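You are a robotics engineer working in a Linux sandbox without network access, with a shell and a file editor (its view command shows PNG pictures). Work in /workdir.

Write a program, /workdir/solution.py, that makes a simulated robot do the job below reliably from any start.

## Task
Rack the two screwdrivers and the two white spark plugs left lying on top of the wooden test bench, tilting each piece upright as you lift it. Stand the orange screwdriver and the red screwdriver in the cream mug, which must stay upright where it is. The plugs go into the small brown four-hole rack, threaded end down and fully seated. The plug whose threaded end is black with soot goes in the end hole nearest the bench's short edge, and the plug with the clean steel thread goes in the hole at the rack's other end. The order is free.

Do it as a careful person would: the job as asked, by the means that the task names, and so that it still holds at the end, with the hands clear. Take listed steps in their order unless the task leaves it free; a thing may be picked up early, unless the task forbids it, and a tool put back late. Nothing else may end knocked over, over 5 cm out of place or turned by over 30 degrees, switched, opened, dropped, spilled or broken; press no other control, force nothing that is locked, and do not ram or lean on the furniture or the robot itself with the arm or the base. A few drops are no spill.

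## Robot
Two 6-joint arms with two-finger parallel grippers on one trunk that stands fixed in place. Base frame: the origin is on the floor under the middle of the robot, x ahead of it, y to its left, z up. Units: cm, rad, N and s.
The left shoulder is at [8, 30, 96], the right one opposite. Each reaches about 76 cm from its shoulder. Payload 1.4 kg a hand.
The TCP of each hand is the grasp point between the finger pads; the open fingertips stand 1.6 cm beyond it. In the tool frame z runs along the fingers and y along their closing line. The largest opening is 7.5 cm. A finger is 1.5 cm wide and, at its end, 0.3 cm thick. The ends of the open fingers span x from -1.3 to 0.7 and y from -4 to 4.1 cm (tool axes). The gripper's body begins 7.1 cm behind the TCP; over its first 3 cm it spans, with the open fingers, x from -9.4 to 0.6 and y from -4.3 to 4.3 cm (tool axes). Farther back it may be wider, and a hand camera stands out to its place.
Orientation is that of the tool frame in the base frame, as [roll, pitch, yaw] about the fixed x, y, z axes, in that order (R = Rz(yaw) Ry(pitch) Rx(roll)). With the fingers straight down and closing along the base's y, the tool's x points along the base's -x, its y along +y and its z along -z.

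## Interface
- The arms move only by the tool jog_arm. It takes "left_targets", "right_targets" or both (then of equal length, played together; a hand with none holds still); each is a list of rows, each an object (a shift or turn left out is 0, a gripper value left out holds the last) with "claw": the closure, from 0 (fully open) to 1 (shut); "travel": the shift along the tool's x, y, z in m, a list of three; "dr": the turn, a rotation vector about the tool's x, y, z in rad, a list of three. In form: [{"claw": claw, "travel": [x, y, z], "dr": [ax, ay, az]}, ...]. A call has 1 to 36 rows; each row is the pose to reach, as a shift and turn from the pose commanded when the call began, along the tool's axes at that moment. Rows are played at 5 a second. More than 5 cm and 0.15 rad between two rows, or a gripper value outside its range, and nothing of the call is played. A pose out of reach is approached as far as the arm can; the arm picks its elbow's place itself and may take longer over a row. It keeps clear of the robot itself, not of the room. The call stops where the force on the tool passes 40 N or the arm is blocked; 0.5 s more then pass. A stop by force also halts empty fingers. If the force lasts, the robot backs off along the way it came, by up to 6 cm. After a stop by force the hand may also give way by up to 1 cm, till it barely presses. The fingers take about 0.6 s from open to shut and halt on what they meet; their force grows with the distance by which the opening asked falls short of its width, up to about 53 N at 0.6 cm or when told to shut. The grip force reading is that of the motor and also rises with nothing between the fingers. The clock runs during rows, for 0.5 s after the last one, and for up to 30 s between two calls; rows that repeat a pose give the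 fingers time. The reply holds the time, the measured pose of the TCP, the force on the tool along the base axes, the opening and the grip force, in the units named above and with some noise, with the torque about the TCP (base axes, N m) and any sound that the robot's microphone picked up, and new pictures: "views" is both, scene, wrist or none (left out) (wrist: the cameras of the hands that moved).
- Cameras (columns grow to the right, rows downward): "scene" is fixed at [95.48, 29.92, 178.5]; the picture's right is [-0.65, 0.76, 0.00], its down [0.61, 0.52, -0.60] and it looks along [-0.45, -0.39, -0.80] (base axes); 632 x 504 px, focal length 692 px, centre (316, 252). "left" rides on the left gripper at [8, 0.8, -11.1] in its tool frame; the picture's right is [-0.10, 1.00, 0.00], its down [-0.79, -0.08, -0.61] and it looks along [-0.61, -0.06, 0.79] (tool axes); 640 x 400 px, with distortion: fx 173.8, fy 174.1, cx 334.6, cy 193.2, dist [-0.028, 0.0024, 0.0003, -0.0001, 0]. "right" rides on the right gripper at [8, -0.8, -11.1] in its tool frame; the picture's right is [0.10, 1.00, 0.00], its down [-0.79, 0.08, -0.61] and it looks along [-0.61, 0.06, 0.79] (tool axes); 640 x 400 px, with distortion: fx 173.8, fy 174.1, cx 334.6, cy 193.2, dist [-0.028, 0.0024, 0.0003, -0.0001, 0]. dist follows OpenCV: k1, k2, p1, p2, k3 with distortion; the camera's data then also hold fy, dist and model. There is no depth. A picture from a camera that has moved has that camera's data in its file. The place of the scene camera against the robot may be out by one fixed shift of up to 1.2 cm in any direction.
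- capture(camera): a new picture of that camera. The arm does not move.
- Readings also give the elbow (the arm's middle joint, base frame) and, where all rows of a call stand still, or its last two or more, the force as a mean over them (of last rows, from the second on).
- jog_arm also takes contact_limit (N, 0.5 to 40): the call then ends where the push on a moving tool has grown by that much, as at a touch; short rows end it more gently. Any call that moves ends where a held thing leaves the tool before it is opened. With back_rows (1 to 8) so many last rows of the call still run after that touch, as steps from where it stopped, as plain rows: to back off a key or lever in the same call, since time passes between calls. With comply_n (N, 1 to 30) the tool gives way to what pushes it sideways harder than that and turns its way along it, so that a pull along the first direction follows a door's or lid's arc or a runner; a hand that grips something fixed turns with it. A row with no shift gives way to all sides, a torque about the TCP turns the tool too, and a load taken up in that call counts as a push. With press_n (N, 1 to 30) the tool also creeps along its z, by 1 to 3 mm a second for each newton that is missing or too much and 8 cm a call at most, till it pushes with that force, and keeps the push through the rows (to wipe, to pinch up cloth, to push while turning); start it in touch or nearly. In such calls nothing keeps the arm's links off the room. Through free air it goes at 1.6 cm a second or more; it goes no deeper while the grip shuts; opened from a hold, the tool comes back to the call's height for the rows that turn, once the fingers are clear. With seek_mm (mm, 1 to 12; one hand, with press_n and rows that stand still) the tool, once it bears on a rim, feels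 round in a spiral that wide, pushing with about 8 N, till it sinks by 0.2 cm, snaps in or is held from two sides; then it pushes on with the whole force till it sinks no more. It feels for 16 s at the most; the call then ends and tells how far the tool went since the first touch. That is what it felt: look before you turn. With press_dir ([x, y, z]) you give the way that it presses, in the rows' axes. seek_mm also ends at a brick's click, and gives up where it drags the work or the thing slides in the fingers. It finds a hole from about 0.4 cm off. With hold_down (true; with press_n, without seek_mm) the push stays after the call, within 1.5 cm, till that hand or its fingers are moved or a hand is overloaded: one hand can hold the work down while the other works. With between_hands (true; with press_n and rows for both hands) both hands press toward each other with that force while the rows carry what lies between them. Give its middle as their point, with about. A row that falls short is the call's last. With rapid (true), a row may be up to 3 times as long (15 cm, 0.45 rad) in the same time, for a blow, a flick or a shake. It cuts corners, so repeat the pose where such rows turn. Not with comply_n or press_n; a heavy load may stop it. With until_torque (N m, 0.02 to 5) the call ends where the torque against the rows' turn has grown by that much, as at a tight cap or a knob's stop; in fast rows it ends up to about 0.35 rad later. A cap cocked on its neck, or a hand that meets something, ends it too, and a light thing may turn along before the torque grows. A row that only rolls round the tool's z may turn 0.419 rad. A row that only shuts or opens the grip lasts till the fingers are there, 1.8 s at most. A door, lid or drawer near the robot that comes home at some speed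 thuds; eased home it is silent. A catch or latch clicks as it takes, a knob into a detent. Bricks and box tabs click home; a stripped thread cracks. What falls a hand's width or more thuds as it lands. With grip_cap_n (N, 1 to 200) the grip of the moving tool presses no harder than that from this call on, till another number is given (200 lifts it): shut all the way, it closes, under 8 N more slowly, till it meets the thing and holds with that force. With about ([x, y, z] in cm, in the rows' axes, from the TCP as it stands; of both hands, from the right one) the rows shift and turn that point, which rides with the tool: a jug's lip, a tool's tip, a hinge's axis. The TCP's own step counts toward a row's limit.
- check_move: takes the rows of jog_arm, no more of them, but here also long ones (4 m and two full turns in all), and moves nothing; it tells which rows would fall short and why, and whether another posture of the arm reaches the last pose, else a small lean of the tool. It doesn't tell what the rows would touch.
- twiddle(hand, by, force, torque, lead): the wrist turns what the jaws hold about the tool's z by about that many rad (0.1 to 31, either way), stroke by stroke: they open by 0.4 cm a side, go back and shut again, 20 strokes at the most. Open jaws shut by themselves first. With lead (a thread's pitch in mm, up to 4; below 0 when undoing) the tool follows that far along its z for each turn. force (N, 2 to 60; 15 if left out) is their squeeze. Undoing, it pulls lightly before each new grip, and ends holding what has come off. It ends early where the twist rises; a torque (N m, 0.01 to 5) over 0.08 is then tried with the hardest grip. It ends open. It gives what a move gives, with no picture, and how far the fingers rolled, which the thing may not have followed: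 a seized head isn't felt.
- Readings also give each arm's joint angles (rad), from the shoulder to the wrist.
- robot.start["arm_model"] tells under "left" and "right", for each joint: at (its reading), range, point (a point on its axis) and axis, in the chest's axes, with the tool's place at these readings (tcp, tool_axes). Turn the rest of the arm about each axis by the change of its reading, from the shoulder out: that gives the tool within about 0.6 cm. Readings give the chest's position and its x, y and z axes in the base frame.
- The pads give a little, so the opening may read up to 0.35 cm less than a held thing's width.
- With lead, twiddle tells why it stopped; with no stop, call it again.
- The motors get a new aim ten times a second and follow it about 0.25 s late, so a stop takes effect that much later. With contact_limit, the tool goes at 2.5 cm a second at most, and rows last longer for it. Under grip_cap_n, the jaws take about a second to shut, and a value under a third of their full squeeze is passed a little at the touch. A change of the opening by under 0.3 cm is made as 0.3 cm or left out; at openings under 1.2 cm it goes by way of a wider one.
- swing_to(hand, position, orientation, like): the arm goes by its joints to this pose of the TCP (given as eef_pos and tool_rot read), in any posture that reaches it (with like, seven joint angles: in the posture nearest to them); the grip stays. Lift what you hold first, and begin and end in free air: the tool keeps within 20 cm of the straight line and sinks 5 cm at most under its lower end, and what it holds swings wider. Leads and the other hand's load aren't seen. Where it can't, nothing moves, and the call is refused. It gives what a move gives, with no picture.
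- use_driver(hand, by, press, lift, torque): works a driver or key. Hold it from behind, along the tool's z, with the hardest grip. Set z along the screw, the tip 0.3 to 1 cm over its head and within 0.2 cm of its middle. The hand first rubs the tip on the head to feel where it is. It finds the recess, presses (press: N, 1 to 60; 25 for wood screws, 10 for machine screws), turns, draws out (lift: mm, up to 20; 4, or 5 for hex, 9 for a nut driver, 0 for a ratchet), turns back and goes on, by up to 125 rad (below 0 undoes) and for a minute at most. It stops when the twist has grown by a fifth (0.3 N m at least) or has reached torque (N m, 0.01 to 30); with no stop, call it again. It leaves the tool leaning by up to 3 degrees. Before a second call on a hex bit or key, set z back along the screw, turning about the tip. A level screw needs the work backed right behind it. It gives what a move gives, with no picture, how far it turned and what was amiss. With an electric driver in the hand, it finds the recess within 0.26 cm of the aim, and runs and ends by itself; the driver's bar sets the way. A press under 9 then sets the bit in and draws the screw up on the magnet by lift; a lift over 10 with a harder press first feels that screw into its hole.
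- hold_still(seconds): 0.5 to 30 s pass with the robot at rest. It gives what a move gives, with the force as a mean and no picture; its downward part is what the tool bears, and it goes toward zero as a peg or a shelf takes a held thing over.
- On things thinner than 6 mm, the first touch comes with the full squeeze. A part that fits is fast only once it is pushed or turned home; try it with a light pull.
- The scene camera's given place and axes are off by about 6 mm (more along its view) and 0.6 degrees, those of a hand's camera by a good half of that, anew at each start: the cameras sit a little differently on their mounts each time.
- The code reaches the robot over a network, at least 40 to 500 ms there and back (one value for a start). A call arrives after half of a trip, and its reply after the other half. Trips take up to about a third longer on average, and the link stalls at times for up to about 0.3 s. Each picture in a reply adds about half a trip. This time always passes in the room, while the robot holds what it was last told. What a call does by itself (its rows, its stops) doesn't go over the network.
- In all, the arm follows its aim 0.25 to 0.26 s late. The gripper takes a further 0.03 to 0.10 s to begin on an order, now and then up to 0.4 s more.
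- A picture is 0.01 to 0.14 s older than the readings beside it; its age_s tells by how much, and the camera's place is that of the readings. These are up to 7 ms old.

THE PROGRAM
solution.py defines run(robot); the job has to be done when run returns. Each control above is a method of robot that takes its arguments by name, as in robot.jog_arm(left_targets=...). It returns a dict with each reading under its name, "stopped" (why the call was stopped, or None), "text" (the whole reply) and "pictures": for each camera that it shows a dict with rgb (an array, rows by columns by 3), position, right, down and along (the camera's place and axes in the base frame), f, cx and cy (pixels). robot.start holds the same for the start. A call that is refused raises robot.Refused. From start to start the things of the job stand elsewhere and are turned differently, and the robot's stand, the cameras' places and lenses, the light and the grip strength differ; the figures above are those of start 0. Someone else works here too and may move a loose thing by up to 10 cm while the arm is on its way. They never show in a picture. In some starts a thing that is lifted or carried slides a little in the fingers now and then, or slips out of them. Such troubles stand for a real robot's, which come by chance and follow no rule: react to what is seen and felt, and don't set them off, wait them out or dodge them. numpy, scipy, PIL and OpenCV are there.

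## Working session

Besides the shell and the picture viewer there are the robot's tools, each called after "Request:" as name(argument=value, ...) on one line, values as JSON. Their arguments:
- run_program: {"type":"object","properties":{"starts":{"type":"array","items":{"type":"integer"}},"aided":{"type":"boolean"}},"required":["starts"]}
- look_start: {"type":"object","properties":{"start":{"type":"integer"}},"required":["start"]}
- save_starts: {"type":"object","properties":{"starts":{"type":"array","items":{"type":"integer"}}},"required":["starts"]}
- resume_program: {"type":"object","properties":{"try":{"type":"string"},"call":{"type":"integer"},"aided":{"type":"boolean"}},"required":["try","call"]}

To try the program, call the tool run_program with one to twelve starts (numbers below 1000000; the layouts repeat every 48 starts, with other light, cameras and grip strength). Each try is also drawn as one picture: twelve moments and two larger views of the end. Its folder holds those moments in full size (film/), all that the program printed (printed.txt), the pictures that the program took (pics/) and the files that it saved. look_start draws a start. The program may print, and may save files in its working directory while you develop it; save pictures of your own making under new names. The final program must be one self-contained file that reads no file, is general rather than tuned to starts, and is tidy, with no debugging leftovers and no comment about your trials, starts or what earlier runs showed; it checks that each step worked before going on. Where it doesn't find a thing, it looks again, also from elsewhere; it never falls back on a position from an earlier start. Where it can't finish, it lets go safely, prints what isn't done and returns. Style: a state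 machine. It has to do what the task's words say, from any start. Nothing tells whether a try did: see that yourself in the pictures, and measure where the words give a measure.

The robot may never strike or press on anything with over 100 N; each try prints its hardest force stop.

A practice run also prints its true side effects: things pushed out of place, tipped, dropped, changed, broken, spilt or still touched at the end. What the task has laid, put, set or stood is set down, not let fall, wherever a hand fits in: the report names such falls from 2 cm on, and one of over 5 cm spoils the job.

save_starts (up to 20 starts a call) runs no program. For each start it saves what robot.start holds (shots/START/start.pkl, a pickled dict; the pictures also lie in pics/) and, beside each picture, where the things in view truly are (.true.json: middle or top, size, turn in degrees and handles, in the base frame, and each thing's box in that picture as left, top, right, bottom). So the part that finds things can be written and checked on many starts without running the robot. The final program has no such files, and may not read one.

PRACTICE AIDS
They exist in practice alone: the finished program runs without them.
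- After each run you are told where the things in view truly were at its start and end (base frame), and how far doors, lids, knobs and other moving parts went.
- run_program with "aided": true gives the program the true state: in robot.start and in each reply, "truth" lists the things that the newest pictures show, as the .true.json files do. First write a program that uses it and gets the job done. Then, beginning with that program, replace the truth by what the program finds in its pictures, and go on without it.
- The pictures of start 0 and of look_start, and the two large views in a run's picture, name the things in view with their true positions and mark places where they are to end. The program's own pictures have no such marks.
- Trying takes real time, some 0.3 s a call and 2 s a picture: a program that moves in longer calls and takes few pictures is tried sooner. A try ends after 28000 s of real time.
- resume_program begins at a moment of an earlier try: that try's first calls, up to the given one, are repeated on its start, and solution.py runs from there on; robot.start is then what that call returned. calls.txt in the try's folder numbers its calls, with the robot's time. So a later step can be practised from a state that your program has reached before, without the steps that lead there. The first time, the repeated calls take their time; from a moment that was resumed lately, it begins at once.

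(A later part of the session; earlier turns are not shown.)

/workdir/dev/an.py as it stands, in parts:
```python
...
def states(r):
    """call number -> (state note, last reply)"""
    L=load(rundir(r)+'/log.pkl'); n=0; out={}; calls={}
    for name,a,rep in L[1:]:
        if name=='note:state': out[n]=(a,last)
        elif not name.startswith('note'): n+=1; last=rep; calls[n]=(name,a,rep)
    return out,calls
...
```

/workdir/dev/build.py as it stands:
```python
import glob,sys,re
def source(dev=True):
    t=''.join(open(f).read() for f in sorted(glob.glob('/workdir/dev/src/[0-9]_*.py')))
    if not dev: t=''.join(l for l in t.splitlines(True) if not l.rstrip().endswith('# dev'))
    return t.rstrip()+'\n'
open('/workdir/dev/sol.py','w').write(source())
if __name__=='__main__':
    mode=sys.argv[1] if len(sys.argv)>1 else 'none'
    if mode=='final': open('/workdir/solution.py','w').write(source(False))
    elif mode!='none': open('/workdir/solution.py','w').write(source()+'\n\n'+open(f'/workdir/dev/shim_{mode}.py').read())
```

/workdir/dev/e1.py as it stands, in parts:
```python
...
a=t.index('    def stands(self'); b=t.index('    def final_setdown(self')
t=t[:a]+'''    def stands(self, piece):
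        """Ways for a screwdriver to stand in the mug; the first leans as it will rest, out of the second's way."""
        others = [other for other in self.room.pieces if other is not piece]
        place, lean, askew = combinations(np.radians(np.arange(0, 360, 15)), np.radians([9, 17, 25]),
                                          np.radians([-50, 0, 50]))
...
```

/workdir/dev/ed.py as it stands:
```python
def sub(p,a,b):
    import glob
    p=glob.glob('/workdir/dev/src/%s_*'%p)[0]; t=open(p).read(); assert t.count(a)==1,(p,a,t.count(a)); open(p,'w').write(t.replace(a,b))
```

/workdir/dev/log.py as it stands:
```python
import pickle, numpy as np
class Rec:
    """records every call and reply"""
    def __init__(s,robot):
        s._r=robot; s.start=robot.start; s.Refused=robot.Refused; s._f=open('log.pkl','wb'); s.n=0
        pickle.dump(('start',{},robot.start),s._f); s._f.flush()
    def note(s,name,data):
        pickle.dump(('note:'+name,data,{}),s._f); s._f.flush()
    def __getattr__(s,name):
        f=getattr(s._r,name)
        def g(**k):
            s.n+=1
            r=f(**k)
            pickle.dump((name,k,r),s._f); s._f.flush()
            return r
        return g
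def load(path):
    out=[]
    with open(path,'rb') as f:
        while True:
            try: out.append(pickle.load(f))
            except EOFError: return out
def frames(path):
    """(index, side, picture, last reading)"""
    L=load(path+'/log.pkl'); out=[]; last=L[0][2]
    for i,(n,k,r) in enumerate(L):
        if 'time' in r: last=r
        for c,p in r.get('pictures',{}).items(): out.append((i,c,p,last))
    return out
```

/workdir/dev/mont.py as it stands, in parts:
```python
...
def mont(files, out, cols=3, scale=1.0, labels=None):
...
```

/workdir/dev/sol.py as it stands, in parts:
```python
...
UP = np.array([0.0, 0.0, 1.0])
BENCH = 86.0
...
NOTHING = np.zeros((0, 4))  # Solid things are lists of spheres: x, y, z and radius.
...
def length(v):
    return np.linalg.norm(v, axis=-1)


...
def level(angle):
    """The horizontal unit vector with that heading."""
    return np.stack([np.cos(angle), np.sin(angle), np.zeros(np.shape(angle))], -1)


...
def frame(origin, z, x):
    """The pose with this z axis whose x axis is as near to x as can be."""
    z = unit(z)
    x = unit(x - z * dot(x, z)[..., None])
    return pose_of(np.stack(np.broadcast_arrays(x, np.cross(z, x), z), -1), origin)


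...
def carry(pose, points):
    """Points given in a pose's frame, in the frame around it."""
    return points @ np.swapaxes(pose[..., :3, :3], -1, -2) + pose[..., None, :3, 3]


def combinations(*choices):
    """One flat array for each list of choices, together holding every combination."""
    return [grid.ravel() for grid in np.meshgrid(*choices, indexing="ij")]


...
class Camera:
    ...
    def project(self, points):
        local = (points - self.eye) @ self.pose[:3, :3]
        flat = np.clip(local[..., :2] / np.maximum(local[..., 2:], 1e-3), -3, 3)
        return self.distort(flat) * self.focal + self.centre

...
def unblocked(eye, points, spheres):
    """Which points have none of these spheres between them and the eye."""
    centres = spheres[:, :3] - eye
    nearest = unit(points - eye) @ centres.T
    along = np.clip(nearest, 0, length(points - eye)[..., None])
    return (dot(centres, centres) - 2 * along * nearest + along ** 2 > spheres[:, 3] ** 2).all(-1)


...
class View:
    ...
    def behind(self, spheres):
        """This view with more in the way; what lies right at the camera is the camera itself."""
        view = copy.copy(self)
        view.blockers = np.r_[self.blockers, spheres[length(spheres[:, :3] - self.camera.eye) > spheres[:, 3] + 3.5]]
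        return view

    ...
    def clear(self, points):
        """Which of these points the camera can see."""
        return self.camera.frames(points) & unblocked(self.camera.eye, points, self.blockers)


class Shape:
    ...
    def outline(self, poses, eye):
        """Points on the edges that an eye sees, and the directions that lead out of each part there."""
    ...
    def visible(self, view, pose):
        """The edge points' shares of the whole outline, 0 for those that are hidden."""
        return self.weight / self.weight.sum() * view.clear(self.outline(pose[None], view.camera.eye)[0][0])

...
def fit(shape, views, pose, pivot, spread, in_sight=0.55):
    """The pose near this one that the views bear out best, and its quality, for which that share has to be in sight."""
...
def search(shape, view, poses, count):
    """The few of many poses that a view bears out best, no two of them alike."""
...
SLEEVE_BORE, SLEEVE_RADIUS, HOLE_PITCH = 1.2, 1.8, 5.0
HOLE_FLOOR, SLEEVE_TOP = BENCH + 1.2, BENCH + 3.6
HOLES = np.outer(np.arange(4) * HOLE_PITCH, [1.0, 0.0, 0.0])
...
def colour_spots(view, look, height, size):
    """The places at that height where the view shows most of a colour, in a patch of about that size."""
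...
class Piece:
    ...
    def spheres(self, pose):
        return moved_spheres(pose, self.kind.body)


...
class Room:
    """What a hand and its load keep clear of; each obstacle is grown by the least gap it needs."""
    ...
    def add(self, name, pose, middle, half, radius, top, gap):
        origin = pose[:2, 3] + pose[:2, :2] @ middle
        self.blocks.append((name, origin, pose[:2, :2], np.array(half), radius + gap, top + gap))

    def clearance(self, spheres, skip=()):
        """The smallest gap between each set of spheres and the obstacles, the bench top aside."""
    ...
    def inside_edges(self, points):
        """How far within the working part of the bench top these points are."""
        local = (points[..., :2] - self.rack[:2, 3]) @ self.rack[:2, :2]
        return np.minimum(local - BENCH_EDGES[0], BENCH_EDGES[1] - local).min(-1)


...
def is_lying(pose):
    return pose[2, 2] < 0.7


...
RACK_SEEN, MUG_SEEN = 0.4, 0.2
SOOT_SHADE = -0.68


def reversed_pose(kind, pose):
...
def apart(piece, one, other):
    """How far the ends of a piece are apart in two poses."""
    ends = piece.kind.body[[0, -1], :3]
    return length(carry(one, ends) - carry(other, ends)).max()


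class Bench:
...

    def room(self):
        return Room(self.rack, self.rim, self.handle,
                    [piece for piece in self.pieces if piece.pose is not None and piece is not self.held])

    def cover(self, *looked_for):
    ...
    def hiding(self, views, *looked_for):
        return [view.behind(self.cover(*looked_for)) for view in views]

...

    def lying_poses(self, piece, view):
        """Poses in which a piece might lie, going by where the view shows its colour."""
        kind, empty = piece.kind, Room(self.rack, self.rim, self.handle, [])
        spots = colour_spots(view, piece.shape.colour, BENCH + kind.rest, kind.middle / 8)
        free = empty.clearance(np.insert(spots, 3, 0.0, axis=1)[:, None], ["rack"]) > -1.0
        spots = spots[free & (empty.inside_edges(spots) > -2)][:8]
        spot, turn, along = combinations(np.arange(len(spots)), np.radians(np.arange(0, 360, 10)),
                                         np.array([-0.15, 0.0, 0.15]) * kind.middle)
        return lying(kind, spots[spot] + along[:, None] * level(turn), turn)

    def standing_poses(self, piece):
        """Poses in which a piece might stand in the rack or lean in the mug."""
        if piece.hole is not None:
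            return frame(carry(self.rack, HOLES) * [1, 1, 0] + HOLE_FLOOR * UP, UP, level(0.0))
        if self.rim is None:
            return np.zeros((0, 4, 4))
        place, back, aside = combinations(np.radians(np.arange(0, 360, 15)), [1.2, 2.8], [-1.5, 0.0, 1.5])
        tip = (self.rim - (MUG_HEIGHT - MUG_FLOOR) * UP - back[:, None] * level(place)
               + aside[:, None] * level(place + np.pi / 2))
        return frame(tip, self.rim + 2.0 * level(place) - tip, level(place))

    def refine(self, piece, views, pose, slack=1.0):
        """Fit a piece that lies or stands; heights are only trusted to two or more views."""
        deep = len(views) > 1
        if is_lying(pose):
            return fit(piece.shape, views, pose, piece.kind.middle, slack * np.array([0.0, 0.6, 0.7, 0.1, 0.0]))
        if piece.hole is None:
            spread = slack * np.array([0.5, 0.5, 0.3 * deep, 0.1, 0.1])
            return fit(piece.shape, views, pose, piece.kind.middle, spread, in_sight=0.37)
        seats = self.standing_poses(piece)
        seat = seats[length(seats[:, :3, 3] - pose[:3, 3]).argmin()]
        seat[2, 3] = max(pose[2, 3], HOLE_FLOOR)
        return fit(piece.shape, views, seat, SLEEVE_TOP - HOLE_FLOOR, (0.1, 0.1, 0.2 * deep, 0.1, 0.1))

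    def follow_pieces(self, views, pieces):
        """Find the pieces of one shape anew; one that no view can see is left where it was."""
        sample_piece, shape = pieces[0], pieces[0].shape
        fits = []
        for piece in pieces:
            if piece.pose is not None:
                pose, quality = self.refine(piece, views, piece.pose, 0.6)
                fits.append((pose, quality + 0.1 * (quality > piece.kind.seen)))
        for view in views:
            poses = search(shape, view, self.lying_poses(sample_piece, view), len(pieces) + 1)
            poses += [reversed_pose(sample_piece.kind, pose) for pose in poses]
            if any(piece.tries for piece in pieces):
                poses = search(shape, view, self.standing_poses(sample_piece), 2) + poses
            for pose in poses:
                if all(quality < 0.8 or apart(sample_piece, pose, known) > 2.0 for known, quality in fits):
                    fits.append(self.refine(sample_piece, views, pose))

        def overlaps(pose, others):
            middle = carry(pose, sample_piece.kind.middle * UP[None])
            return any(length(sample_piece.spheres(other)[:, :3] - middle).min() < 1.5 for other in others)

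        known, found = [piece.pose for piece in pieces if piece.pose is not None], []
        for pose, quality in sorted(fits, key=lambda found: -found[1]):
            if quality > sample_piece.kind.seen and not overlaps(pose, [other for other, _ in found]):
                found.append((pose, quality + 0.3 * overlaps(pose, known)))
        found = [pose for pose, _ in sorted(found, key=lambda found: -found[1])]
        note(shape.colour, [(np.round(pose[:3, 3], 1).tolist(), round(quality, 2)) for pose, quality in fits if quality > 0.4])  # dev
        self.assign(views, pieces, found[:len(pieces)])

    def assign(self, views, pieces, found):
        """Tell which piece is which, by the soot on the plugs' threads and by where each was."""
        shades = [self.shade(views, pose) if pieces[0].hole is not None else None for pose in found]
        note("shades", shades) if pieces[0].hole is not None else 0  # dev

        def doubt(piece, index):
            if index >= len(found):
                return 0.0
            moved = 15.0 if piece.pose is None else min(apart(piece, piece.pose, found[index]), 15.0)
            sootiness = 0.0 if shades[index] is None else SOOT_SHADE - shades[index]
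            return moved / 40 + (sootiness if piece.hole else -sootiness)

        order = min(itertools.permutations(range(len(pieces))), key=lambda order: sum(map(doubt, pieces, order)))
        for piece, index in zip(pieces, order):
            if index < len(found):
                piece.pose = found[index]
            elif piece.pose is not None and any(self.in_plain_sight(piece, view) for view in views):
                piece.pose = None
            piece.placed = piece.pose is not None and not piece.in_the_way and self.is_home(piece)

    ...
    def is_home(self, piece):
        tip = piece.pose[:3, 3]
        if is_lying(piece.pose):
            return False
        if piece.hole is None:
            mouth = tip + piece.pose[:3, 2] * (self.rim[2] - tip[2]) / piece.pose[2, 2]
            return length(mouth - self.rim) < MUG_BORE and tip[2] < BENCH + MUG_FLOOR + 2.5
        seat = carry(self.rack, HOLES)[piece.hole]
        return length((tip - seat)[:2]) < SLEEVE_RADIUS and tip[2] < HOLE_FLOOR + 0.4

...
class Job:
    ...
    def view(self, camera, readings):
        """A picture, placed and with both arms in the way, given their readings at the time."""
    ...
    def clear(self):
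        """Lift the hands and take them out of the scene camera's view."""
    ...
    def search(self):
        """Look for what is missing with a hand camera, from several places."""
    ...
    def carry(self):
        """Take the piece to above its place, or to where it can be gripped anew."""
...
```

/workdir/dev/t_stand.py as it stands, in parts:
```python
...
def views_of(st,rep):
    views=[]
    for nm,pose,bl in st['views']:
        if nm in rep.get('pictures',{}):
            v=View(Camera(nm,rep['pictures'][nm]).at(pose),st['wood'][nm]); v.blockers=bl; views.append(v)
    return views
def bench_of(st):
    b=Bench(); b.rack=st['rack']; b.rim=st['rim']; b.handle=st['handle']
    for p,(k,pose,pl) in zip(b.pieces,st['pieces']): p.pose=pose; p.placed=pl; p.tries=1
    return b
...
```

```bash
cd /workdir/dev; cat src/7_*; cat shim_dev.py
```

```text
# ----------------------------------------------------------------------------------------------
# The state machine
# ----------------------------------------------------------------------------------------------

class State(Enum):
    CLEAR = "clear"
    SURVEY = "survey"
    LOOK = "look"
    SEARCH = "search"
    CHOOSE = "choose"
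    APPROACH = "approach"
    GRIP = "grip"
    CARRY = "carry"
    ALIGN = "align"
    LOWER = "lower"
    RELEASE = "release"
    RECOVER = "recover"
    FINISH = "finish"


# Postures high above the bench from which a hand camera overlooks it.
TOUR = np.array([[0.05, 0.1, 1.3, 1.35, 1.57, 0.0], [0.1, 0.45, 0.85, 1.35, 1.57, 1.5],
                 [0.0, 0.45, 0.85, 1.35, 1.57, -1.5], [0.1, 0.3, 1.3, 0.6, 1.57, 0.0], [0.0, 0.3, 1.1, 1.2, 1.2, 0.5]])
SWIVEL, SHOULDER_UP = np.eye(6)[0], -np.eye(6)[1]
TOURS = {"right": TOUR + 0.35 * SWIVEL, "left": TOUR + 0.55 * SWIVEL}
MOST_STEPS, MOST_TRIES, MOST_SURVEYS, MOST_SEARCHES = 400, 12, 3, 4


def camera_mount(start, side):
    """A hand camera's stated pose in the tool frame."""
    turn = Rotation.from_euler("xyz", start[side + "_tool_rot"]).as_matrix()
    return np.linalg.inv(pose_of(turn, np.array(start[side + "_eef_pos"]))) @ Camera(side, start["pictures"][side]).pose


def held_pose(tool, pose):
    """A piece's pose in the tool frame once the fingers have centred it."""
    inside = np.linalg.inv(tool) @ pose
    return frame(inside[:3, 3] * [1, 0, 1], inside[:3, 2] * [1, 0, 1], UP)


class Job:
    """Each state is a method that acts, checks the outcome and returns the next state."""

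    def __init__(self, robot):
        self.robot, self.bench = robot, Bench()
        self.arms = {side: Arm(robot, side) for side in SIDES}
        self.arm = self.arms["right"]
        self.calibration, self.wood = None, {}
        self.piece = self.grasp = self.hold = self.setdown = self.origin = None
        self.surveys = self.searches = self.dead_ends = self.misses = 0

    def run(self):
        state = State.CLEAR
        for _ in range(MOST_STEPS):
            if state is State.FINISH:
                break
            note("STATE", state.value, self.piece and self.piece.name, self.arm.side)  # dev
            try:
                state = getattr(self, state.value)()
            except (Stopped, self.robot.Refused) as trouble:
                print(f"{state.value} was interrupted: {trouble}")
                state = State.RECOVER if self.bench.rack is not None else State.CLEAR
        self.finish()

    # Helpers

    def planner(self):
        return Planner(self.calibration, self.bench.room(), self.bench.rim)

    def tool(self):
        return self.calibration.chain(self.arm.side, self.arm.q)[0]

    def joints(self, tool):
        return self.calibration.joints(self.arm.side, tool)

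    def holding(self):
        least, most = self.piece.kind.widths
        return least < self.arm.width < most

    def view(self, camera, readings):
        """A picture, placed and with both arms in the way, given their readings at the time."""
        pose = (self.calibration.scene_pose() if camera.name == "scene"
                else self.calibration.camera_pose(camera.name, readings[camera.name])[0])
        view = View(camera.at(pose), self.wood[camera.name])
        for side, q in readings.items():
            tool, points, _ = self.calibration.chain(side, q)
            fingers = finger_spheres(self.arms[side].width)
            fingers[:, 3] = np.maximum(fingers[:, 3], 0.3 - 0.2 * fingers[:, 2]) + 0.1
            view = view.behind(np.r_[arm_spheres(tool, points), moved_spheres(tool, fingers)])
        return view

    def readings(self):
        return {side: arm.q for side, arm in self.arms.items()}

    def observe(self, *pieces):
        """Look with the scene camera and the working hand's; follow the holders, the load and these pieces."""
        cameras = sorted(self.arm.pictures("both"), key=lambda camera: camera.name != "scene")
        for camera in cameras[1:]:
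            matched = self.calibration.see_bench(camera, self.arm.q, self.bench.cover())
            note("bench", matched, self.calibration.map.last, np.degrees(self.calibration.innovation[:3]), self.calibration.innovation[3:])  # dev
        views = [self.view(camera, self.readings()) for camera in cameras]
        if self.bench.held and self.holding():
            self.follow_held(views)
        self.bench.update(views, pieces)
        snapshot(self, views)  # dev

    def follow_held(self, views):
        """See whether the piece has slid in the fingers."""
        piece, tool = self.piece, self.tool()
        pivot = dot(PAD - self.hold[:3, 3], self.hold[:3, 2])
        pose = fit_held(piece.shape, self.bench.hiding(views, piece.name), tool @ self.hold, pivot)
        note("held", (np.linalg.inv(tool @ self.hold) @ pose)[:3, 3], apart(piece, pose, tool @ self.hold))  # dev
        if apart(piece, pose, tool @ self.hold) > piece.kind.slack:
            self.hold = np.linalg.inv(tool) @ pose
        piece.pose = tool @ self.hold

    def travel(self, goal):
        """Move the working arm to a posture by a clear route."""
        load = self.piece.spheres(self.hold) if self.bench.held else None
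        opening = self.arm.width if self.bench.held else self.arm.opening
        self.arm.follow(self.planner().route(self.arm.side, self.arm.q, goal, opening, load)[1:])

    def glide(self, tool, pace, free=True):
        """Move the working hand straight to a pose nearby; returns the readings that it should give."""
        start = self.tool()
        count = int(np.ceil(length(tool[:3, 3] - start[:3, 3]) / 2.5))
        shares = np.linspace(0, 1, count + 1)[1:, None]
        path = self.joints(pose_of(turn_of(shares * rotvec_of(tool[:3, :3] @ start[:3, :3].T)) @ start[:3, :3],
                                   start[:3, 3] + shares * (tool[:3, 3] - start[:3, 3])))
        self.arm.follow(path, pace, free)
        return path[-1]

    def park(self):
        if length(self.arm.q - PARKED) > 0.1:
            self.travel(PARKED)
            self.arm.swing(PARKED)

    def withdraw(self):
        """Open the hand and take it straight off whatever is between its fingers."""
        self.arm.set_opening(max(self.arm.opening, self.piece.kind.openings[0]))
        self.bench.held, self.arm.weight = None, 0.0
        self.arm.follow(self.planner().way_out(self.arm.side, self.arm.q, self.arm.opening), 1.5)

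    def seating(self):
        """Whether a plug is on its way into its hole."""
        return self.setdown.final and self.piece.hole is not None

    def shortfall(self):
        """How far the held piece is above where it is to be let go."""
        return (self.tool() @ self.hold)[2, 3] - self.setdown.pose[2, 3]

    def descend(self):
        """Come down in stages, each correcting the last; a plug caught on its shoulder is worked around."""
        stages = [share * self.setdown.back for share in (0.7, 0.35, 0.0, 0.0)]
        stages += list(0.3 * level(2.4 * np.arange(5 if self.seating() else 1)))
        correction = np.zeros(3)
        for stage in stages:
            goal = shifted(self.setdown.pose, stage)
            self.glide(shifted(goal, correction) @ np.linalg.inv(self.hold), 0.7, free=False)
            error = (goal - self.tool() @ self.hold)[:3, 3]
            note("sunk", stage, -error)  # dev
            if error[2] < -1.8 or self.shortfall() < 0.15:
                return
            correction = np.clip(correction + 0.8 * error, [-1.0, -1.0, -0.6], [1.0, 1.0, 0.3])

    # States

    def clear(self):
        """Lift the hands and take them out of the scene camera's view."""
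        self.surveys += 1
        if self.surveys > MOST_SURVEYS:
            return State.FINISH
        if self.surveys == 1:
            rows = [{"travel": [0.01 * step, 0.0, -0.03 * step]} for step in range(1, 5)]
            self.robot.jog_arm(left_targets=rows, right_targets=rows)
        for arm in self.arms.values():
            arm.swing(PARKED)
        return State.SURVEY

    def survey(self):
        """Calibrate both arms on a tour over the bench and find everything; a repeat looks from elsewhere."""
        shots = [(self.arm.pictures("scene")[0], self.readings())]
        self.calibration = Calibration(shots[0][0], {side: camera_mount(self.robot.start, side) for side in SIDES})
        matches = []
        for side, arm in self.arms.items():
            taken, tour = [], TOURS[side] + 0.1 * (self.surveys - 1) * SWIVEL
            for posture in tour:
                arm.follow([posture])
                taken.append((arm.pictures("wrist")[0], self.readings()))
            arm.follow([tour[0], PARKED])
            self.calibration.see_fingers([camera for camera, _ in taken])
            matches.append(sum(self.calibration.see_bench(camera, readings[side]) for camera, readings in taken))
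            self.wood[side] = wood_colour([camera.at(self.calibration.camera_pose(side, readings[side])[0])
                                           for camera, readings in taken])
            shots += taken
        note("matches", matches)  # dev
        if min(matches) < 2:
            return State.CLEAR
        self.calibration.freeze_scene()
        self.wood["scene"] = wood_colour([shots[0][0]])
        views = [self.view(*shot) for shot in shots[:1] + shots[2:4] + shots[7:9]]
        self.bench.find_rack(views)
        if self.bench.rack is None:
            return State.CLEAR
        self.bench.update(views, self.bench.pieces)
        snapshot(self, views)  # dev
        return State.LOOK

    def look(self):
        """With the hands out of the way, see where everything is and what is done."""
        self.park()
        views = [self.view(self.arm.pictures("scene")[0], self.readings())]
        self.bench.update(views, self.bench.pieces)
        snapshot(self, views)  # dev
        if all(piece.placed for piece in self.bench.pieces):
            return State.FINISH
        missing = self.bench.rim is None or any(piece.pose is None for piece in self.bench.pieces)
        return State.SEARCH if missing and self.searches < MOST_SEARCHES else State.CHOOSE

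    def search(self):
        """Look for what is missing with a hand camera, from several places."""
        self.arm = self.arms[SIDES[self.searches % 2]]
        self.searches += 1
        for posture in TOURS[self.arm.side]:
            self.travel(posture)
            self.observe(*self.bench.pieces)
            if self.bench.rim is not None and all(piece.pose is not None for piece in self.bench.pieces):
                break
        return State.LOOK

    def choose(self):
        """Pick the next piece: screwdrivers first and the near plug last, unless that is awkward."""
        planner, options = self.planner(), []
        for piece, delay in zip(self.bench.pieces, (0, 0, 15, 30)):
            wanted = piece.pose is not None and not piece.placed and piece.tries < MOST_TRIES
            if wanted and (piece.hole is not None or self.bench.rim is not None) and all(
                    cost > delay for cost, _, _ in options):
                grasp = planner.grasp(piece)
                if grasp:
                    options.append((grasp.cost + delay, piece, grasp))
        if not options:
            self.dead_ends += 1
            return State.SEARCH if self.dead_ends % 2 else self.make_room(planner)
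        _, self.piece, self.grasp = min(options, key=lambda option: option[0])
        note("grasp", self.piece.name, self.grasp.side, self.grasp.cost, self.grasp.on_piece[:3, 2], self.grasp.on_piece[:3, 3], self.grasp.opening)  # dev
        self.piece.tries += 1
        if self.grasp.side != self.arm.side:
            self.park()
            self.arm = self.arms[self.grasp.side]
        return State.APPROACH

    def make_room(self, planner):
        """Where one screwdriver bars the other's way into the mug, have it stood anew."""
        done, left = sorted(self.bench.pieces[:2], key=lambda piece: not piece.placed)
        if not done.placed or left.placed or left.pose is None or max(done.tries, left.tries) >= MOST_TRIES:
            return State.FINISH
        if planner.final_grips(left) or not planner.grasp(done):
            return State.FINISH
        done.placed, done.in_the_way = False, True
        done.tries += 3
        return State.CHOOSE

    def hover(self):
        pose = self.piece.pose
        return shifted(pose @ self.grasp.on_piece, -HOVER * pose[:3, :3] @ self.grasp.inward)

    def approach(self):
        """Bring the open hand over the piece, looking twice in case it has been moved."""
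        planned = self.piece.pose
        self.arm.set_opening(self.grasp.opening)
        for height in (0.1, 0.0):
            goal = self.joints(self.hover()) + height * SHOULDER_UP
            self.travel(goal) if height else self.arm.follow([goal], 2.0)
            self.observe(self.piece)
            if self.piece.pose is None:
                return State.LOOK
            if self.piece.placed or apart(self.piece, planned, self.piece.pose) > 1.0:
                return State.CHOOSE
        return State.GRIP

    def grip(self):
        """Come down on the piece, shut the fingers and lift it."""
        piece, hover = self.piece, self.hover()
        if length(hover[:3, 3] - self.tool()[:3, 3]) > 0.3:
            self.glide(hover, 1.5)
        tool = piece.pose @ self.grasp.on_piece
        self.arm.settle(self.glide(tool, 1.0), PAD, 0.18)
        self.arm.set_opening(0.0)
        note("width", self.arm.width)  # dev
        if self.holding():
            self.bench.held, self.hold, self.arm.weight = piece, held_pose(self.tool(), piece.pose), piece.kind.weight
            lift = piece.pose[:3, :3] @ self.grasp.lift
            self.origin = Setdown(0.0, self.tool() @ self.hold, lift, self.grasp.opening, False)
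            self.misses, piece.in_the_way = 0, False
            self.glide(shifted(tool, lift), 1.5)
            self.observe()
        if not self.holding():
            print(f"missed the {piece.name}")
            return State.RECOVER
        return State.CARRY

    def above_setdown(self):
        return shifted(self.setdown.pose, self.setdown.back) @ np.linalg.inv(self.hold)

    def carry(self):
        """Take the piece to above its place, or to where it can be gripped anew."""
        piece, side, planner = self.piece, self.arm.side, self.planner()
        on_piece = np.linalg.inv(self.hold)
        self.setdown = planner.final_setdown(piece, side, on_piece)
        if self.setdown.cost > 25 or self.misses > 2:
            relay = planner.relay_setdown(piece, side, on_piece, planner.relays(piece, planner.final_grips(piece)))
            if np.isfinite(relay.cost):
                self.setdown = relay
        if not np.isfinite(self.setdown.cost) or self.misses > 4:
            self.setdown = self.origin
        note("setdown", self.setdown.final, self.setdown.cost, self.setdown.pose[:3, 3], self.setdown.pose[:3, 2])  # dev
        self.travel(self.joints(self.above_setdown()) + 0.05 * SHOULDER_UP)
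        return State.ALIGN

    def target(self):
        """The point that the place of letting go is tied to."""
        if not self.setdown.final:
            return np.zeros(3)
        return self.bench.rim if self.piece.hole is None else carry(self.bench.rack, HOLES)[self.piece.hole]

    def align(self):
        """Bring the piece's tip right over its place, by sight."""
        piece, planned = self.piece, self.hold
        tolerance = 0.2 if self.seating() else 0.5
        for _ in range(5):
            before = self.target()
            self.observe()
            if not self.holding():
                print(f"the {piece.name} has slipped out")
                return State.RECOVER
            shift = self.target() - before
            if apart(piece, planned, self.hold) > 1.5 or length(shift) > 1.0:
                return State.CARRY
            self.setdown.pose = shifted(self.setdown.pose, shift)
            off = piece.pose[:3, 3] - self.setdown.pose[:3, 3] - self.setdown.back
            note("off", off)  # dev
            if length(off[:2]) < tolerance and abs(off[2]) < 0.6:
                break
            self.arm.settle(self.glide(self.above_setdown(), 1.5), self.hold[:3, 3], tolerance)
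        return State.LOWER

    def lower(self):
        """Lower the piece into its place, and check that it got all the way down."""
        piece = self.piece
        self.descend()
        if not self.holding():
            return State.RECOVER
        piece.pose, short = self.tool() @ self.hold, self.shortfall()
        note("short", piece.pose[:3, 3] - self.setdown.pose[:3, 3])  # dev
        if short < (0.3 if self.seating() else 0.7) or self.misses > 5:
            return State.RELEASE
        print(f"the {piece.name} stopped {short:.1f} cm short")
        self.misses += 1
        self.glide(self.above_setdown(), 1.5)
        return State.ALIGN if self.misses < 3 else State.CARRY

    def release(self):
        """Let go, back off and see how the piece has come to rest."""
        piece = self.piece
        self.arm.set_opening(*np.linspace(self.arm.width + 0.3, self.setdown.opening, 4))
        piece.placed = self.setdown.final
        if is_lying(piece.pose):
            middle = carry(piece.pose, piece.kind.middle * UP[None])[0]
            piece.pose = lying(piece.kind, middle, heading(-piece.pose[:3, 2]))
        self.withdraw()
        self.observe(piece)
        return State.LOOK

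    def recover(self):
        """After a miss, a slip or a stop: go on with the piece if it is still held, or start afresh."""
        if self.bench.held and self.holding():
            self.misses += 1
            self.arm.follow([self.arm.q + 0.05 * SHOULDER_UP], 1.5)
            return State.CARRY if self.misses < 9 else State.FINISH
        if self.bench.held:
            self.piece.pose = None
        if self.piece:
            self.withdraw()
        return State.LOOK

    def finish(self):
        """Put back what is still in the hand, take the hand away and tell what is not done."""
        try:
            if self.bench.held:
                self.setdown = self.origin
                self.travel(self.joints(self.above_setdown()))
                self.glide(self.setdown.pose @ np.linalg.inv(self.hold), 0.7, free=False)
                self.withdraw()
            if self.bench.rack is not None:
                self.park()
        except (Stopped, self.robot.Refused) as trouble:
            print(f"finish was interrupted: {trouble}")
            self.robot.jog_arm(**{self.arm.side + "_targets": [{"claw": 0.0}] * 3})
        undone = [piece.name for piece in self.bench.pieces if not piece.placed]
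        print("Not done: " + ", ".join(undone) if undone else "All four pieces are in place.")


def run(robot):
    Job(robot).run()
import sys as _sys, time as _time, traceback as _tb
_sys.path.insert(0, '/workdir/dev')
from log import Rec as _Rec
np.set_printoptions(suppress=True, linewidth=220, precision=2, legacy='1.25')
_S = {'n': 0, 'rec': None, 'f': None, 't0': _time.process_time()}
def _fmt(a):
    if isinstance(a, (float, np.floating)): return '%.2f' % a
    if isinstance(a, (list, tuple)): return '[' + ' '.join(_fmt(x) for x in a) + ']'
    return str(a)
def note(*a):
    if _S['f'] is None: _S['f'] = open('notes.txt', 'w')
    _S['f'].write('%d ' % (_S['rec'].n if _S['rec'] else 0) + ' '.join(_fmt(x) for x in a) + '\n'); _S['f'].flush()
def snapshot(job, views):
    b = job.bench; ims = []
    for v in views[:2]:
        im = np.ascontiguousarray(np.clip(v.camera.rgb, 0, 255).astype(np.uint8)[..., ::-1]); k = 2
        im = cv2.resize(im, None, fx=k, fy=k, interpolation=cv2.INTER_CUBIC)
        def dots(P, col):
            for p in v.camera.project(P[v.camera.frames(P)]): cv2.circle(im, tuple(np.round(p * k + 0.5).astype(int)), 1, col, -1)
        ring = level(np.linspace(0, 6.283, 16))
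        if b.rack is not None:
            for h in carry(b.rack, HOLES): dots(h + SLEEVE_BORE * ring, (255, 255, 0))
        if b.rim is not None:
            dots(b.rim + MUG_RADIUS * ring, (255, 0, 0)); dots(b.rim + np.outer([5, 6, 7], level(b.handle)) - 2 * UP, (255, 0, 0))
        for p in b.pieces:
            if p.pose is not None: dots(p.shape.outline(p.pose[None], v.camera.eye)[0][0], (255, 0, 255) if p.hole == 0 else (0, 255, 0))
        ims.append(im)
    n = _S['rec'].n
    import os; os.makedirs('snap', exist_ok=True)
    for v, im in zip(views, ims): cv2.imwrite('snap/%03d_%s.jpg' % (n, v.camera.name), im, [cv2.IMWRITE_JPEG_QUALITY, 85])
    _S['rec'].note('state', {'rack': b.rack, 'rim': b.rim, 'handle': b.handle, 'held': b.held and b.held.name, 'hold': job.hold,
        'pieces': [(p.name, p.pose, p.placed) for p in b.pieces], 'wood': job.wood,
        'views': [(v.camera.name, v.camera.pose, v.blockers) for v in views]})
    note('cpu', _time.process_time() - _S['t0'], [(p.name[:3], None if p.pose is None else np.round(p.pose[:3, 3], 1), p.placed) for p in b.pieces])
def run(robot):
    _S['rec'] = _Rec(robot)
    try: Job(_S['rec']).run()
    except Exception: print(_tb.format_exc()[-900:])
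```

```bash
cd /workdir/dev; cat an.py t_stand.py t_replay.py replay.py; ls /workdir /workdir/tries 2>/dev/null | head -100
```

```text
import sys,glob,os,cv2,numpy as np,pickle
sys.path.insert(0,'/workdir/dev')
import build
from sol import *
from log import load
from mont import mont
np.set_printoptions(suppress=True,linewidth=200,precision=2,legacy='1.25')
def rundir(r): return sorted(glob.glob('/workdir/runs/*%s'%r))[-1]
def states(r):
    """call number -> (state note, last reply)"""
    L=load(rundir(r)+'/log.pkl'); n=0; out={}; calls={}
    for name,a,rep in L[1:]:
        if name=='note:state': out[n]=(a,last)
        elif not name.startswith('note'): n+=1; last=rep; calls[n]=(name,a,rep)
    return out,calls
def cams(st,rep):
    return [Camera(n,rep['pictures'][n]).at(p) for n,p,_ in st['views'] if n in rep.get('pictures',{})]
def crops(r,ns,piece=None,size=240,span=14,raw=False):
    S,_=states(r); ims=[];lab=[]
    for n in ns:
        st,rep=S[n]; name=piece or st['held']; pose=[p for k,p,_ in st['pieces'] if k.startswith(name)][0]
        mid=carry(pose,np.array([[0,0,4. if 'screw' not in [k for k,_,_ in st['pieces'] if k.startswith(name)][0] else 9.]]))[0]
        for c in cams(st,rep):
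            px=c.project(mid); half=span/2*c.focal[0]/((mid-c.eye)@c.pose[:3,2])
            if raw: im=np.ascontiguousarray(c.rgb[...,::-1].astype(np.uint8)); k=1
            else: im=cv2.imread(rundir(r)+'/snap/%03d_%s.jpg'%(n,c.name)); k=2
            U,V=np.meshgrid(np.linspace(-half,half,size),np.linspace(-half,half,size))
            ims.append(cv2.remap(im,((np.dstack([U,V])+px)*k+(k-1)/2).astype(np.float32),None,cv2.INTER_CUBIC)); lab.append('%d %s'%(n,c.name))
    return ims,lab
def vs_truth(r,ns=None,key='plug'):
    S,_=states(r)
    for n,(st,rep) in S.items():
        if ns and n not in ns: continue
        T=rep.get('truth',[])
        for k,p,pl in st['pieces']:
            if p is None or (st['held']!=k and not ns) or key not in k: continue
            c=carry(p,np.array([[0,0,4.1 if 'plug' in k else 8.5]]))[0]
            t=[t for t in T if 'centre' in t and ({'cle':'spare','soo':'fouled'}.get(k[:3],'screwdriver')) in t['name']]
            if t:
                t=min(t,key=lambda t:length(np.array(t['centre'])-c)); print(n,k[:6],'mine',c,'tilt %.0f'%np.degrees(np.arccos(p[2,2])),'| true-mine',np.array(t['centre'])-c,'tilt',t.get('tilt'),'size',t['size'],t.get('foot_top_z'))
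import sys; sys.path.insert(0,'/workdir/dev')
from an import *
import sol
sol.note=lambda *a: None
def views_of(st,rep):
    views=[]
    for nm,pose,bl in st['views']:
        if nm in rep.get('pictures',{}):
            v=View(Camera(nm,rep['pictures'][nm]).at(pose),st['wood'][nm]); v.blockers=bl; views.append(v)
    return views
def bench_of(st):
    b=Bench(); b.rack=st['rack']; b.rim=st['rim']; b.handle=st['handle']
    for p,(k,pose,pl) in zip(b.pieces,st['pieces']): p.pose=pose; p.placed=pl; p.tries=1
    return b
if __name__=='__main__':
  for r in sys.argv[1:]:
    S,C=states(r); last=None
    for n,(st,rep) in S.items():
        if len(st['views'])!=1 or st['held']: continue
        T=[t for t in rep['truth'] if 'screw' in t['name']]
        key=str([np.round(t['centre']) for t in T])
        if key==last: continue
        last=key
        b=bench_of(st); views=views_of(st,rep); out=[]
        for p in b.pieces[:2]:
            vs=b.hiding(views,p.name)
            st_=[b.refine(p,vs,q) for q in search(p.shape,vs[0],b.standing_poses(p),2)]
            ly=search(p.shape,vs[0],b.lying_poses(p,vs[0]),2); ly+=[reversed_pose(p.kind,q) for q in ly]
            ly=[b.refine(p,vs,q) for q in ly]
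            sb=max(st_,key=lambda f:f[1],default=(None,0))
            out.append('%s %s stand %.2f (seen %.2f raw %.2f) lie %.2f'%(p.name[:3],'IN ' if p.placed else '   ',sb[1],0 if sb[0] is None else p.shape.visible(vs[0],sb[0]).sum(),0 if sb[0] is None else p.shape.quality(vs[0],sb[0],p.shape.visible(vs[0],sb[0])),max([f[1] for f in ly],default=0)))
        print(r,n,sum(t['centre'][2]>90 for t in T),' | '.join(out))
from t_stand import *
def errs(b,T):
    out=[]
    for p in b.pieces:
        if p.pose is None: out.append('%s MISSING'%p.name[:3]); continue
        c=carry(p.pose,np.array([[0,0,4.1 if 'plug' in p.name else 8.5]]))[0]
        t=[t for t in T if 'centre' in t and ({'cle':'spare','soo':'fouled'}.get(p.name[:3],'screwdriver')) in t['name']]
        if not t: out.append('%s notruth'%p.name[:3]); continue
        e=min(length(np.array(x['centre'])-c) for x in t)
        if e>2.0: out.append('%s ERR %.1f'%(p.name[:3],e))
    return out
for r in sys.argv[1:]:
    S,C=states(r); last=None; cnt=0
    for n,(st,rep) in S.items():
        if len(st['views'])!=1 or st['held']: continue
        T=rep['truth']
        key=str([np.round(t['centre']) for t in T if 'screw' in t['name']])
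        if key==last: continue
        last=key; cnt+=1
        b=bench_of(st); views=views_of(st,rep)
        for i in (0,1):
            keep=b.pieces[i].pose,b.pieces[i].placed
            b.pieces[i].pose=None; b.pieces[i].placed=False
            b.update(views,[b.pieces[i]])
            e=[x for x in errs(b,T) if x[:3]==b.pieces[i].name[:3]]
            if e: print(r,n,e)
            b.pieces[i].pose,b.pieces[i].placed=keep
    print(r,cnt)
"""Replays the calibration of a logged run with the current code."""
from an import *
import sol
sol.note=lambda *a: None
def q_of(rep,side): return np.delete(np.array(rep[side+'_joint angles'],float),2)
def calibrate(r,upto,hook=None):
    L=load(rundir(r)+'/log.pkl'); start=L[0][2]
    calls=[e for e in L[1:] if not e[0].startswith('note')]
    cal=None; taken={'right':[],'left':[]}; frozen=False
    for n,(name,a,rep) in enumerate(calls,1):
        if n>upto: break
        P=rep.get('pictures',{})
        if cal is None and 'scene' in P:
            cal=Calibration(Camera('scene',P['scene']),{s:camera_mount(start,s) for s in SIDES}); continue
        for s in SIDES:
            if s in P:
                c=Camera(s,P[s]); q=q_of(rep,s)
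                if not frozen:
                    taken[s].append((c,q))
                    if len(taken[s])==5:
                        cal.see_fingers([c for c,_ in taken[s]])
                        for c,q in taken[s]: cal.see_bench(c,q)
                        if s=='left': cal.freeze_scene(); frozen=True
                else:
                    if hook: hook(n,cal,c,q,rep)
                    cal.see_bench(c,q)
    return cal,calls
/workdir:
dev
pics
runs
shots
solution.py
start0
```

```bash
cd /workdir/dev; cp -r src src_v3; cat > e2.py <<'EOF'
from ed import sub
sub('6', '''    def lying_poses(self, piece, view):
        """Poses in which a piece might lie, going by where the view shows its colour."""
        kind, empty = piece.kind, Room(self.rack, self.rim, self.handle, [])
        spots = colour_spots(view, piece.shape.colour, BENCH + kind.rest, kind.middle / 8)
        free = empty.clearance(np.insert(spots, 3, 0.0, axis=1)[:, None], ["rack"]) > -1.0
        spots = spots[free & (empty.inside_edges(spots) > -2)][:8]
        spot, turn, along''', '''    def spots(self, piece, view, height):
        """Free places at a height over the bench where the view shows a piece's colour."""
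        empty = Room(self.rack, self.rim, self.handle, [])
        spots = colour_spots(view, piece.shape.colour, BENCH + height, piece.kind.middle / 8)
        free = empty.clearance(np.insert(spots, 3, 0.0, axis=1)[:, None], ["rack"]) > -1.0
        return spots[free & (empty.inside_edges(spots) > -2)][:8]

    def lying_poses(self, piece, view):
        """Poses in which a piece might lie on the bench."""
        kind, spots = piece.kind, self.spots(piece, view, piece.kind.rest)
        spot, turn, along''')
sub('6', '''    def standing_poses(self, piece):
        """Poses in which a piece might stand in the rack or lean in the mug."""
        if piece.hole is not None:
            return frame(carry(self.rack, HOLES) * [1, 1, 0] + HOLE_FLOOR * UP, UP, level(0.0))
        if self.rim is None:
''', '''    def racked_poses(self):
        """Poses in which a plug might stand in a hole, or lean there with its shoulder on the rim."""
        hole, way = combinations(np.arange(len(HOLES)), np.arange(13))
        aside = level(way * np.pi / 6) * (way > 0)[:, None]
        seats = carry(self.rack, HOLES)[hole] - (SLEEVE_TOP - HOLE_FLOOR) * UP
        return frame(seats - 0.5 * aside + 0.2 * length(aside)[:, None] * UP, UP + 0.36 * aside, level(0.0))

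    def standing_poses(self, piece, view):
        """Poses in which a screwdriver might lean in the mug, or a plug stand in the rack or on the bench."""
        if piece.hole is not None:
            feet = np.concatenate([self.spots(piece, view, height) - height * UP for height in (4.8, 5.6, 6.4)])
            feet = feet[self.room().clearance(np.insert(feet, 3, 0.0, axis=1)[:, None], self.names(piece)) > 0]
            return np.concatenate([self.racked_poses(), frame(feet, UP, level(0.0))])
        if self.rim is None:
''')
sub('6', '''        deep = len(views) > 1
        if is_lying(pose):
            return fit(piece.shape, views, pose, piece.kind.middle, slack * np.array([0.0, 0.6, 0.7, 0.1, 0.0]))
        if piece.hole is None:
            spread = slack * np.array([0.5, 0.5, 0.3 * deep, 0.1, 0.1])
            return fit(piece.shape, views, pose, piece.kind.middle, spread, in_sight=0.37)
        seats = self.standing_poses(piece)
        seat = seats[length(seats[:, :3, 3] - pose[:3, 3]).argmin()]
        seat[2, 3] = max(pose[2, 3], HOLE_FLOOR)
        return fit(piece.shape, views, seat, SLEEVE_TOP - HOLE_FLOOR, (0.1, 0.1, 0.2 * deep, 0.1, 0.1))
''', '''        if is_lying(pose):
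            return fit(piece.shape, views, pose, piece.kind.middle, slack * np.array([0.0, 0.6, 0.7, 0.1, 0.0]))
        if piece.hole is None:
            spread = slack * np.array([0.5, 0.5, 0.3 * (len(views) > 1), 0.1, 0.1])
            return fit(piece.shape, views, pose, piece.kind.middle, spread, in_sight=0.37)
        if pose[2, 3] < BENCH + 0.5:
            return fit(piece.shape, views, pose, 0.0, slack * np.array([0.6, 0.6, 0.0, 0.0, 0.0]))
        seat = min(self.racked_poses(), key=lambda seat: apart(piece, seat, pose))
        return fit(piece.shape, views, seat, SLEEVE_TOP - HOLE_FLOOR, (0.1, 0.1, 0.0, 0.05, 0.05))
''')
sub('6', "self.standing_poses(sample_piece), 2) + poses", "self.standing_poses(sample_piece, view), len(pieces) + 1) + poses")
sub('6', "feet = feet[self.room().clearance(np.insert(feet, 3, 0.0, axis=1)[:, None], self.names(piece)) > 0]",
         "feet = feet[self.room(bare=True).clearance(np.insert(feet, 3, 0.0, axis=1)[:, None]) > 0]")
sub('6', '''    def room(self):
        return Room(self.rack, self.rim, self.handle,
                    [piece for piece in self.pieces if piece.pose is not None and piece is not self.held])
''', '''    def room(self, bare=False):
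        loose = [piece for piece in self.pieces if piece.pose is not None and piece is not self.held]
        return Room(self.rack, self.rim, self.handle, [] if bare else loose)
''')
sub('6', "        empty = Room(self.rack, self.rim, self.handle, [])\n        spots = colour_spots", "        empty = self.room(bare=True)\n        spots = colour_spots")
sub('6', '''            middle = carry(pose, sample_piece.kind.middle * UP[None])
            return any(length(sample_piece.spheres(other)[:, :3] - middle).min() < 1.5 for other in others)
''', '''            """Whether every camera that sees this pose has one of the others in the same line of sight."""
            middle = carry(pose, sample_piece.kind.middle * UP[None])[0]
            eyes = [view.camera.eye for view in [view for view in views if view.clear(middle)] or views]
            bodies = np.concatenate([NOTHING] + [sample_piece.spheres(other) + [0, 0, 0, 0.4] for other in others])
            return not any(unblocked(eye, 2 * middle - eye, bodies) for eye in eyes)
''')
sub('6', '''        for piece, index in zip(pieces, order):
            if index < len(found):''', '''        views = [view.behind(np.concatenate([NOTHING, *map(pieces[0].spheres, found)])) for view in views]
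        for piece, index in zip(pieces, order):
            if index < len(found):''')
sub('6', "return length((tip - seat)[:2]) < SLEEVE_RADIUS and tip[2] < HOLE_FLOOR + 0.4", "return length((tip - seat)[:2]) < SLEEVE_RADIUS and piece.pose[2, 2] > np.cos(MOST_TILT)")
sub('6', "SOOT_SHADE = -0.68\n", "SOOT_SHADE = -0.68\nMOST_TILT = np.radians(12)\n")
EOF
python e2.py; python build.py
cat > t_plugs.py <<'EOF'
"""Re-run plug following on logged un-held states; prior = previous logged state's poses."""
from t_stand import *
def truth_of(T,name): 
    t=[t for t in T if 'centre' in t and {'cle':'spare','soo':'fouled'}[name[:3]] in t['name']]
    return t[0] if t else None
verbose='-v' in sys.argv; scratch='-s' in sys.argv
tilts=[]
for r in [a for a in sys.argv[1:] if a[0]!='-']:
    S,C=states(r); cnt=0; prev=None; seen=set()
    for n,(st,rep) in S.items():
        if st['held'] or len(st['views'])>2 or 'truth' not in rep: continue
        T=rep['truth']; ts=[truth_of(T,k) for k in ('cle','soo')]
        if not any(t and t['centre'][2]>88.5 for t in ts): continue
        key=(len(st['views']),str([t and np.round(t['centre']) for t in ts]))
        if key in seen and not verbose: continue
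        seen.add(key); cnt+=1
        b=bench_of(st); views=views_of(st,rep)
        if scratch:
            for p in b.pieces[2:]: p.pose=None; p.placed=False
        b.follow_pieces(b.hiding(views,'clean plug','sooty plug'),b.pieces[2:])
        for p,t in zip(b.pieces[2:],ts):
            if t is None: continue
            if p.pose is None: print(r,n,len(views),p.name,'MISSING',t['centre'],t.get('tilt')); continue
            c=carry(p.pose,np.array([[0,0,4.1]]))[0]; e=length(c-t['centre']); tilt=np.degrees(np.arccos(p.pose[2,2]))
            home=abs(t['centre'][2]-91.3)<0.15 and (t.get('tilt') or 0)<8
            if home and p.placed: tilts.append(tilt)
            if e>1.5 or home!=p.placed or verbose: print(r,n,len(views),p.name,'err %.1f tilt %.0f placed %s | true'%(e,tilt,p.placed),t['centre'],t.get('tilt'))
    print(r,cnt,flush=True)
print('tilts',len(tilts),np.percentile(tilts,[50,90,99,100]) if tilts else '')
EOF
ls ../runs; time python t_plugs.py 011_start13
```

```text
003_start0
004_start0
004_start17
004_start26
004_start3
005_start26
005_start3
006_start0
007_start1
007_start2
007_start3
007_start4
008_start2
009_start10
009_start5
009_start6
009_start7
009_start8
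009_start9
010_start19
010_start31
010_start5
010_start8
011_start11
011_start12
011_start13
011_start14
011_start15
011_start16
011_start17
011_start18
012_start13
012_start15
011_start13 210 1 clean plug err 0.2 tilt 7 placed True | true [68.8, 17.6, 91.3] 21
011_start13 226 1 clean plug err 5.5 tilt 90 placed False | true [68.8, 17.6, 91.3] 21
011_start13 339 1 sooty plug err 4.2 tilt 90 placed False | true [52.7, 24.6, 90.1] 0
011_start13 342 2 sooty plug err 4.6 tilt 90 placed False | true [52.7, 24.6, 90.1] 0
011_start13 10
tilts 6 [2.47 2.77 2.94 2.96]
real	0m13.565s
user	0m13.430s
sys	0m0.262s
```

```bash
cd /workdir/dev; cat > t_one.py <<'EOF'
from t_stand import *
import sol
r=sys.argv[1]; S,C=states(r); ims=[];lab=[]
sol.note=lambda *a: print('   ',*a)
for n in map(int,sys.argv[2:]):
    st,rep=S[n]; b=bench_of(st); views=views_of(st,rep)
    print(n,[(t['name'],t['centre'],t.get('tilt')) for t in rep['truth'] if 'plug' in t['name'] and 'centre' in t and ('spare' in t['name'] or 'foul' in t['name'])])
    for p in b.pieces[2:]: p.pose=None; p.placed=False
    vs=b.hiding(views,'clean plug','sooty plug')
    p=b.pieces[2]
    for v in vs:
        for q in search(p.shape,v,b.standing_poses(p,v),3):
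            f,ql=b.refine(p,vs,q); print('  start',q[:3,3],q[:3,2],'->',f[:3,3],f[:3,2],'%.2f'%ql,[round(p.shape.visible(v,f).sum(),2) for v in vs])
    b.follow_pieces(vs,b.pieces[2:])
    for v in views:
        c=v.camera; px=c.project(np.array([60,20,88.])); half=15*c.focal[0]/((np.array([60,20,88.])-c.eye)@c.pose[:3,2]); size=500
        U,V=np.meshgrid(np.linspace(-half,half,size),np.linspace(-half,half,size))
        im=cv2.remap(c.rgb[...,::-1].astype(np.uint8),(np.dstack([U,V])+px).astype(np.float32),None,cv2.INTER_CUBIC)
        for p in b.pieces[2:]:
            if p.pose is not None:
                for q in c.project(p.shape.outline(p.pose[None],c.eye)[0][0]): cv2.circle(im,tuple(((q-px+half)/(2*half)*(size-1)).astype(int)),1,(255,0,255) if p.hole==0 else (0,255,0),-1)
        ims.append(im); lab.append('%d %s'%(n,c.name))
mont(ims,'m1.png',3,1,lab)
EOF
python t_one.py 011_start13 210 226 339 342
```

```text
210 [('spare spark plug', [68.8, 17.6, 91.3], 21), ('fouled spark plug', [50.0, 0.9, 87.0], 90)]
  start [69.36 17.27 87.4 ] [-0.29  0.17  0.94] -> [69.38 17.16 87.43] [-0.25  0.21  0.94] 1.01 [0.7]
  start [64.4 34.2 86. ] [0. 0. 1.] -> [64.09 34.7  86.  ] [0. 0. 1.] 0.34 [1.0]
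  start [51.6 -1.  86. ] [0. 0. 1.] -> [51.88 -0.77 86.  ] [0. 0. 1.] 0.31 [1.0]
    2 [([69.4, 17.2, 87.4], 1.01), ([49.4, 5.5, 87.0], 1.43), ([69.6, 17.5, 87.0], 1.02), ([63.6, 26.3, 87.0], 0.67), ([49.3, -5.8, 87.0], 0.48), ([63.2, 25.7, 87.0], 0.6)]
    shades [-0.953298, None]
226 [('spare spark plug', [68.8, 17.6, 91.3], 21), ('fouled spark plug', [57.7, 11.2, 87.3], 82)]
  start [69.36 17.27 87.4 ] [-0.29  0.17  0.94] -> [69.36 17.16 87.42] [-0.25  0.21  0.94] 1.00 [0.7]
  start [64.4 34.2 86. ] [0. 0. 1.] -> [64.08 34.7  86.  ] [0. 0. 1.] 0.33 [1.0]
  start [68.68 17.95 87.4 ] [ 0.17 -0.29  0.94] -> [68.81 17.82 87.35] [ 0.09 -0.22  0.97] 0.55 [0.7]
    2 [([69.4, 17.2, 87.4], 1.0), ([68.8, 17.8, 87.4], 0.55), ([56.1, 7.7, 87.0], 1.37), ([69.6, 17.4, 87.0], 1.01), ([63.6, 26.3, 87.0], 0.69), ([57.9, 18.8, 87.0], 0.81), ([63.0, 25.5, 87.0], 0.7)]
    shades [-0.9646084, None]
339 [('spare spark plug', [69.5, 17.0, 91.3], 0), ('fouled spark plug', [52.7, 24.6, 90.1], 0)]
  start [68.93 17.52 87.2 ] [0. 0. 1.] -> [69.03 17.5  87.2 ] [-0.01  0.04  1.  ] 1.08 [0.7]
  start [52.4 24.6 86. ] [0. 0. 1.] -> [52.12 25.21 86.  ] [0. 0. 1.] 0.85 [1.0]
  start [64.4 34.2 86. ] [0. 0. 1.] -> [64.08 34.7  86.  ] [0. 0. 1.] 0.33 [1.0]
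    2 [([69.0, 17.5, 87.2], 1.08), ([52.1, 25.2, 86.0], 0.85), ([53.0, 24.1, 87.0], 0.95), ([70.5, 16.2, 87.0], 0.74), ([47.2, 31.8, 87.0], 0.64), ([47.1, 31.7, 87.0], 0.57), ([66.1, 23.2, 87.0], 0.76)]
    shades [None, -1.2996535]
342 [('spare spark plug', [69.5, 17.0, 91.3], 0), ('fouled spark plug', [52.7, 24.6, 90.1], 0)]
  start [68.93 17.52 87.2 ] [0. 0. 1.] -> [68.97 17.55 87.2 ] [-0.    0.02  1.  ] 0.81 [0.7, 0.7]
  start [52.  25.4 86. ] [0. 0. 1.] -> [52.12 25.22 86.  ] [0. 0. 1.] 0.84 [1.0, 0.0]
  start [73.6 15.  86. ] [0. 0. 1.] -> [73.27 13.8  86.  ] [0. 0. 1.] 0.43 [0.31, 0.76]
  start [73.6 13.8 86. ] [0. 0. 1.] -> [74.39 13.59 86.  ] [0. 0. 1.] 0.40 [0.57, 0.87]
  start [78.   9.8 86. ] [0. 0. 1.] -> [78.22  8.83 86.  ] [0. 0. 1.] 0.30 [1.0, 0.98]
  start [ 56.4 -14.2  86. ] [0. 0. 1.] -> [ 56.06 -14.28  86.  ] [0. 0. 1.] 0.20 [1.0, 1.0]
    2 [([69.0, 17.6, 87.2], 0.81), ([52.1, 25.2, 86.0], 0.84), ([73.3, 13.8, 86.0], 0.43), ([53.7, 23.3, 87.0], 0.77), ([70.6, 16.3, 87.0], 0.58), ([47.7, 32.0, 87.0], 0.71), ([47.2, 31.8, 87.0], 0.63), ([65.8, 23.9, 87.0], 0.55), ([53.7, 23.2, 87.0], 0.76), ([88.1, 0.9, 87.0], 0.46), ([81.9, 6.2, 87.0], 0.43), ([87.1, 1.7, 87.0], 0.4)]
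    shades [-1.1747034, None]
```

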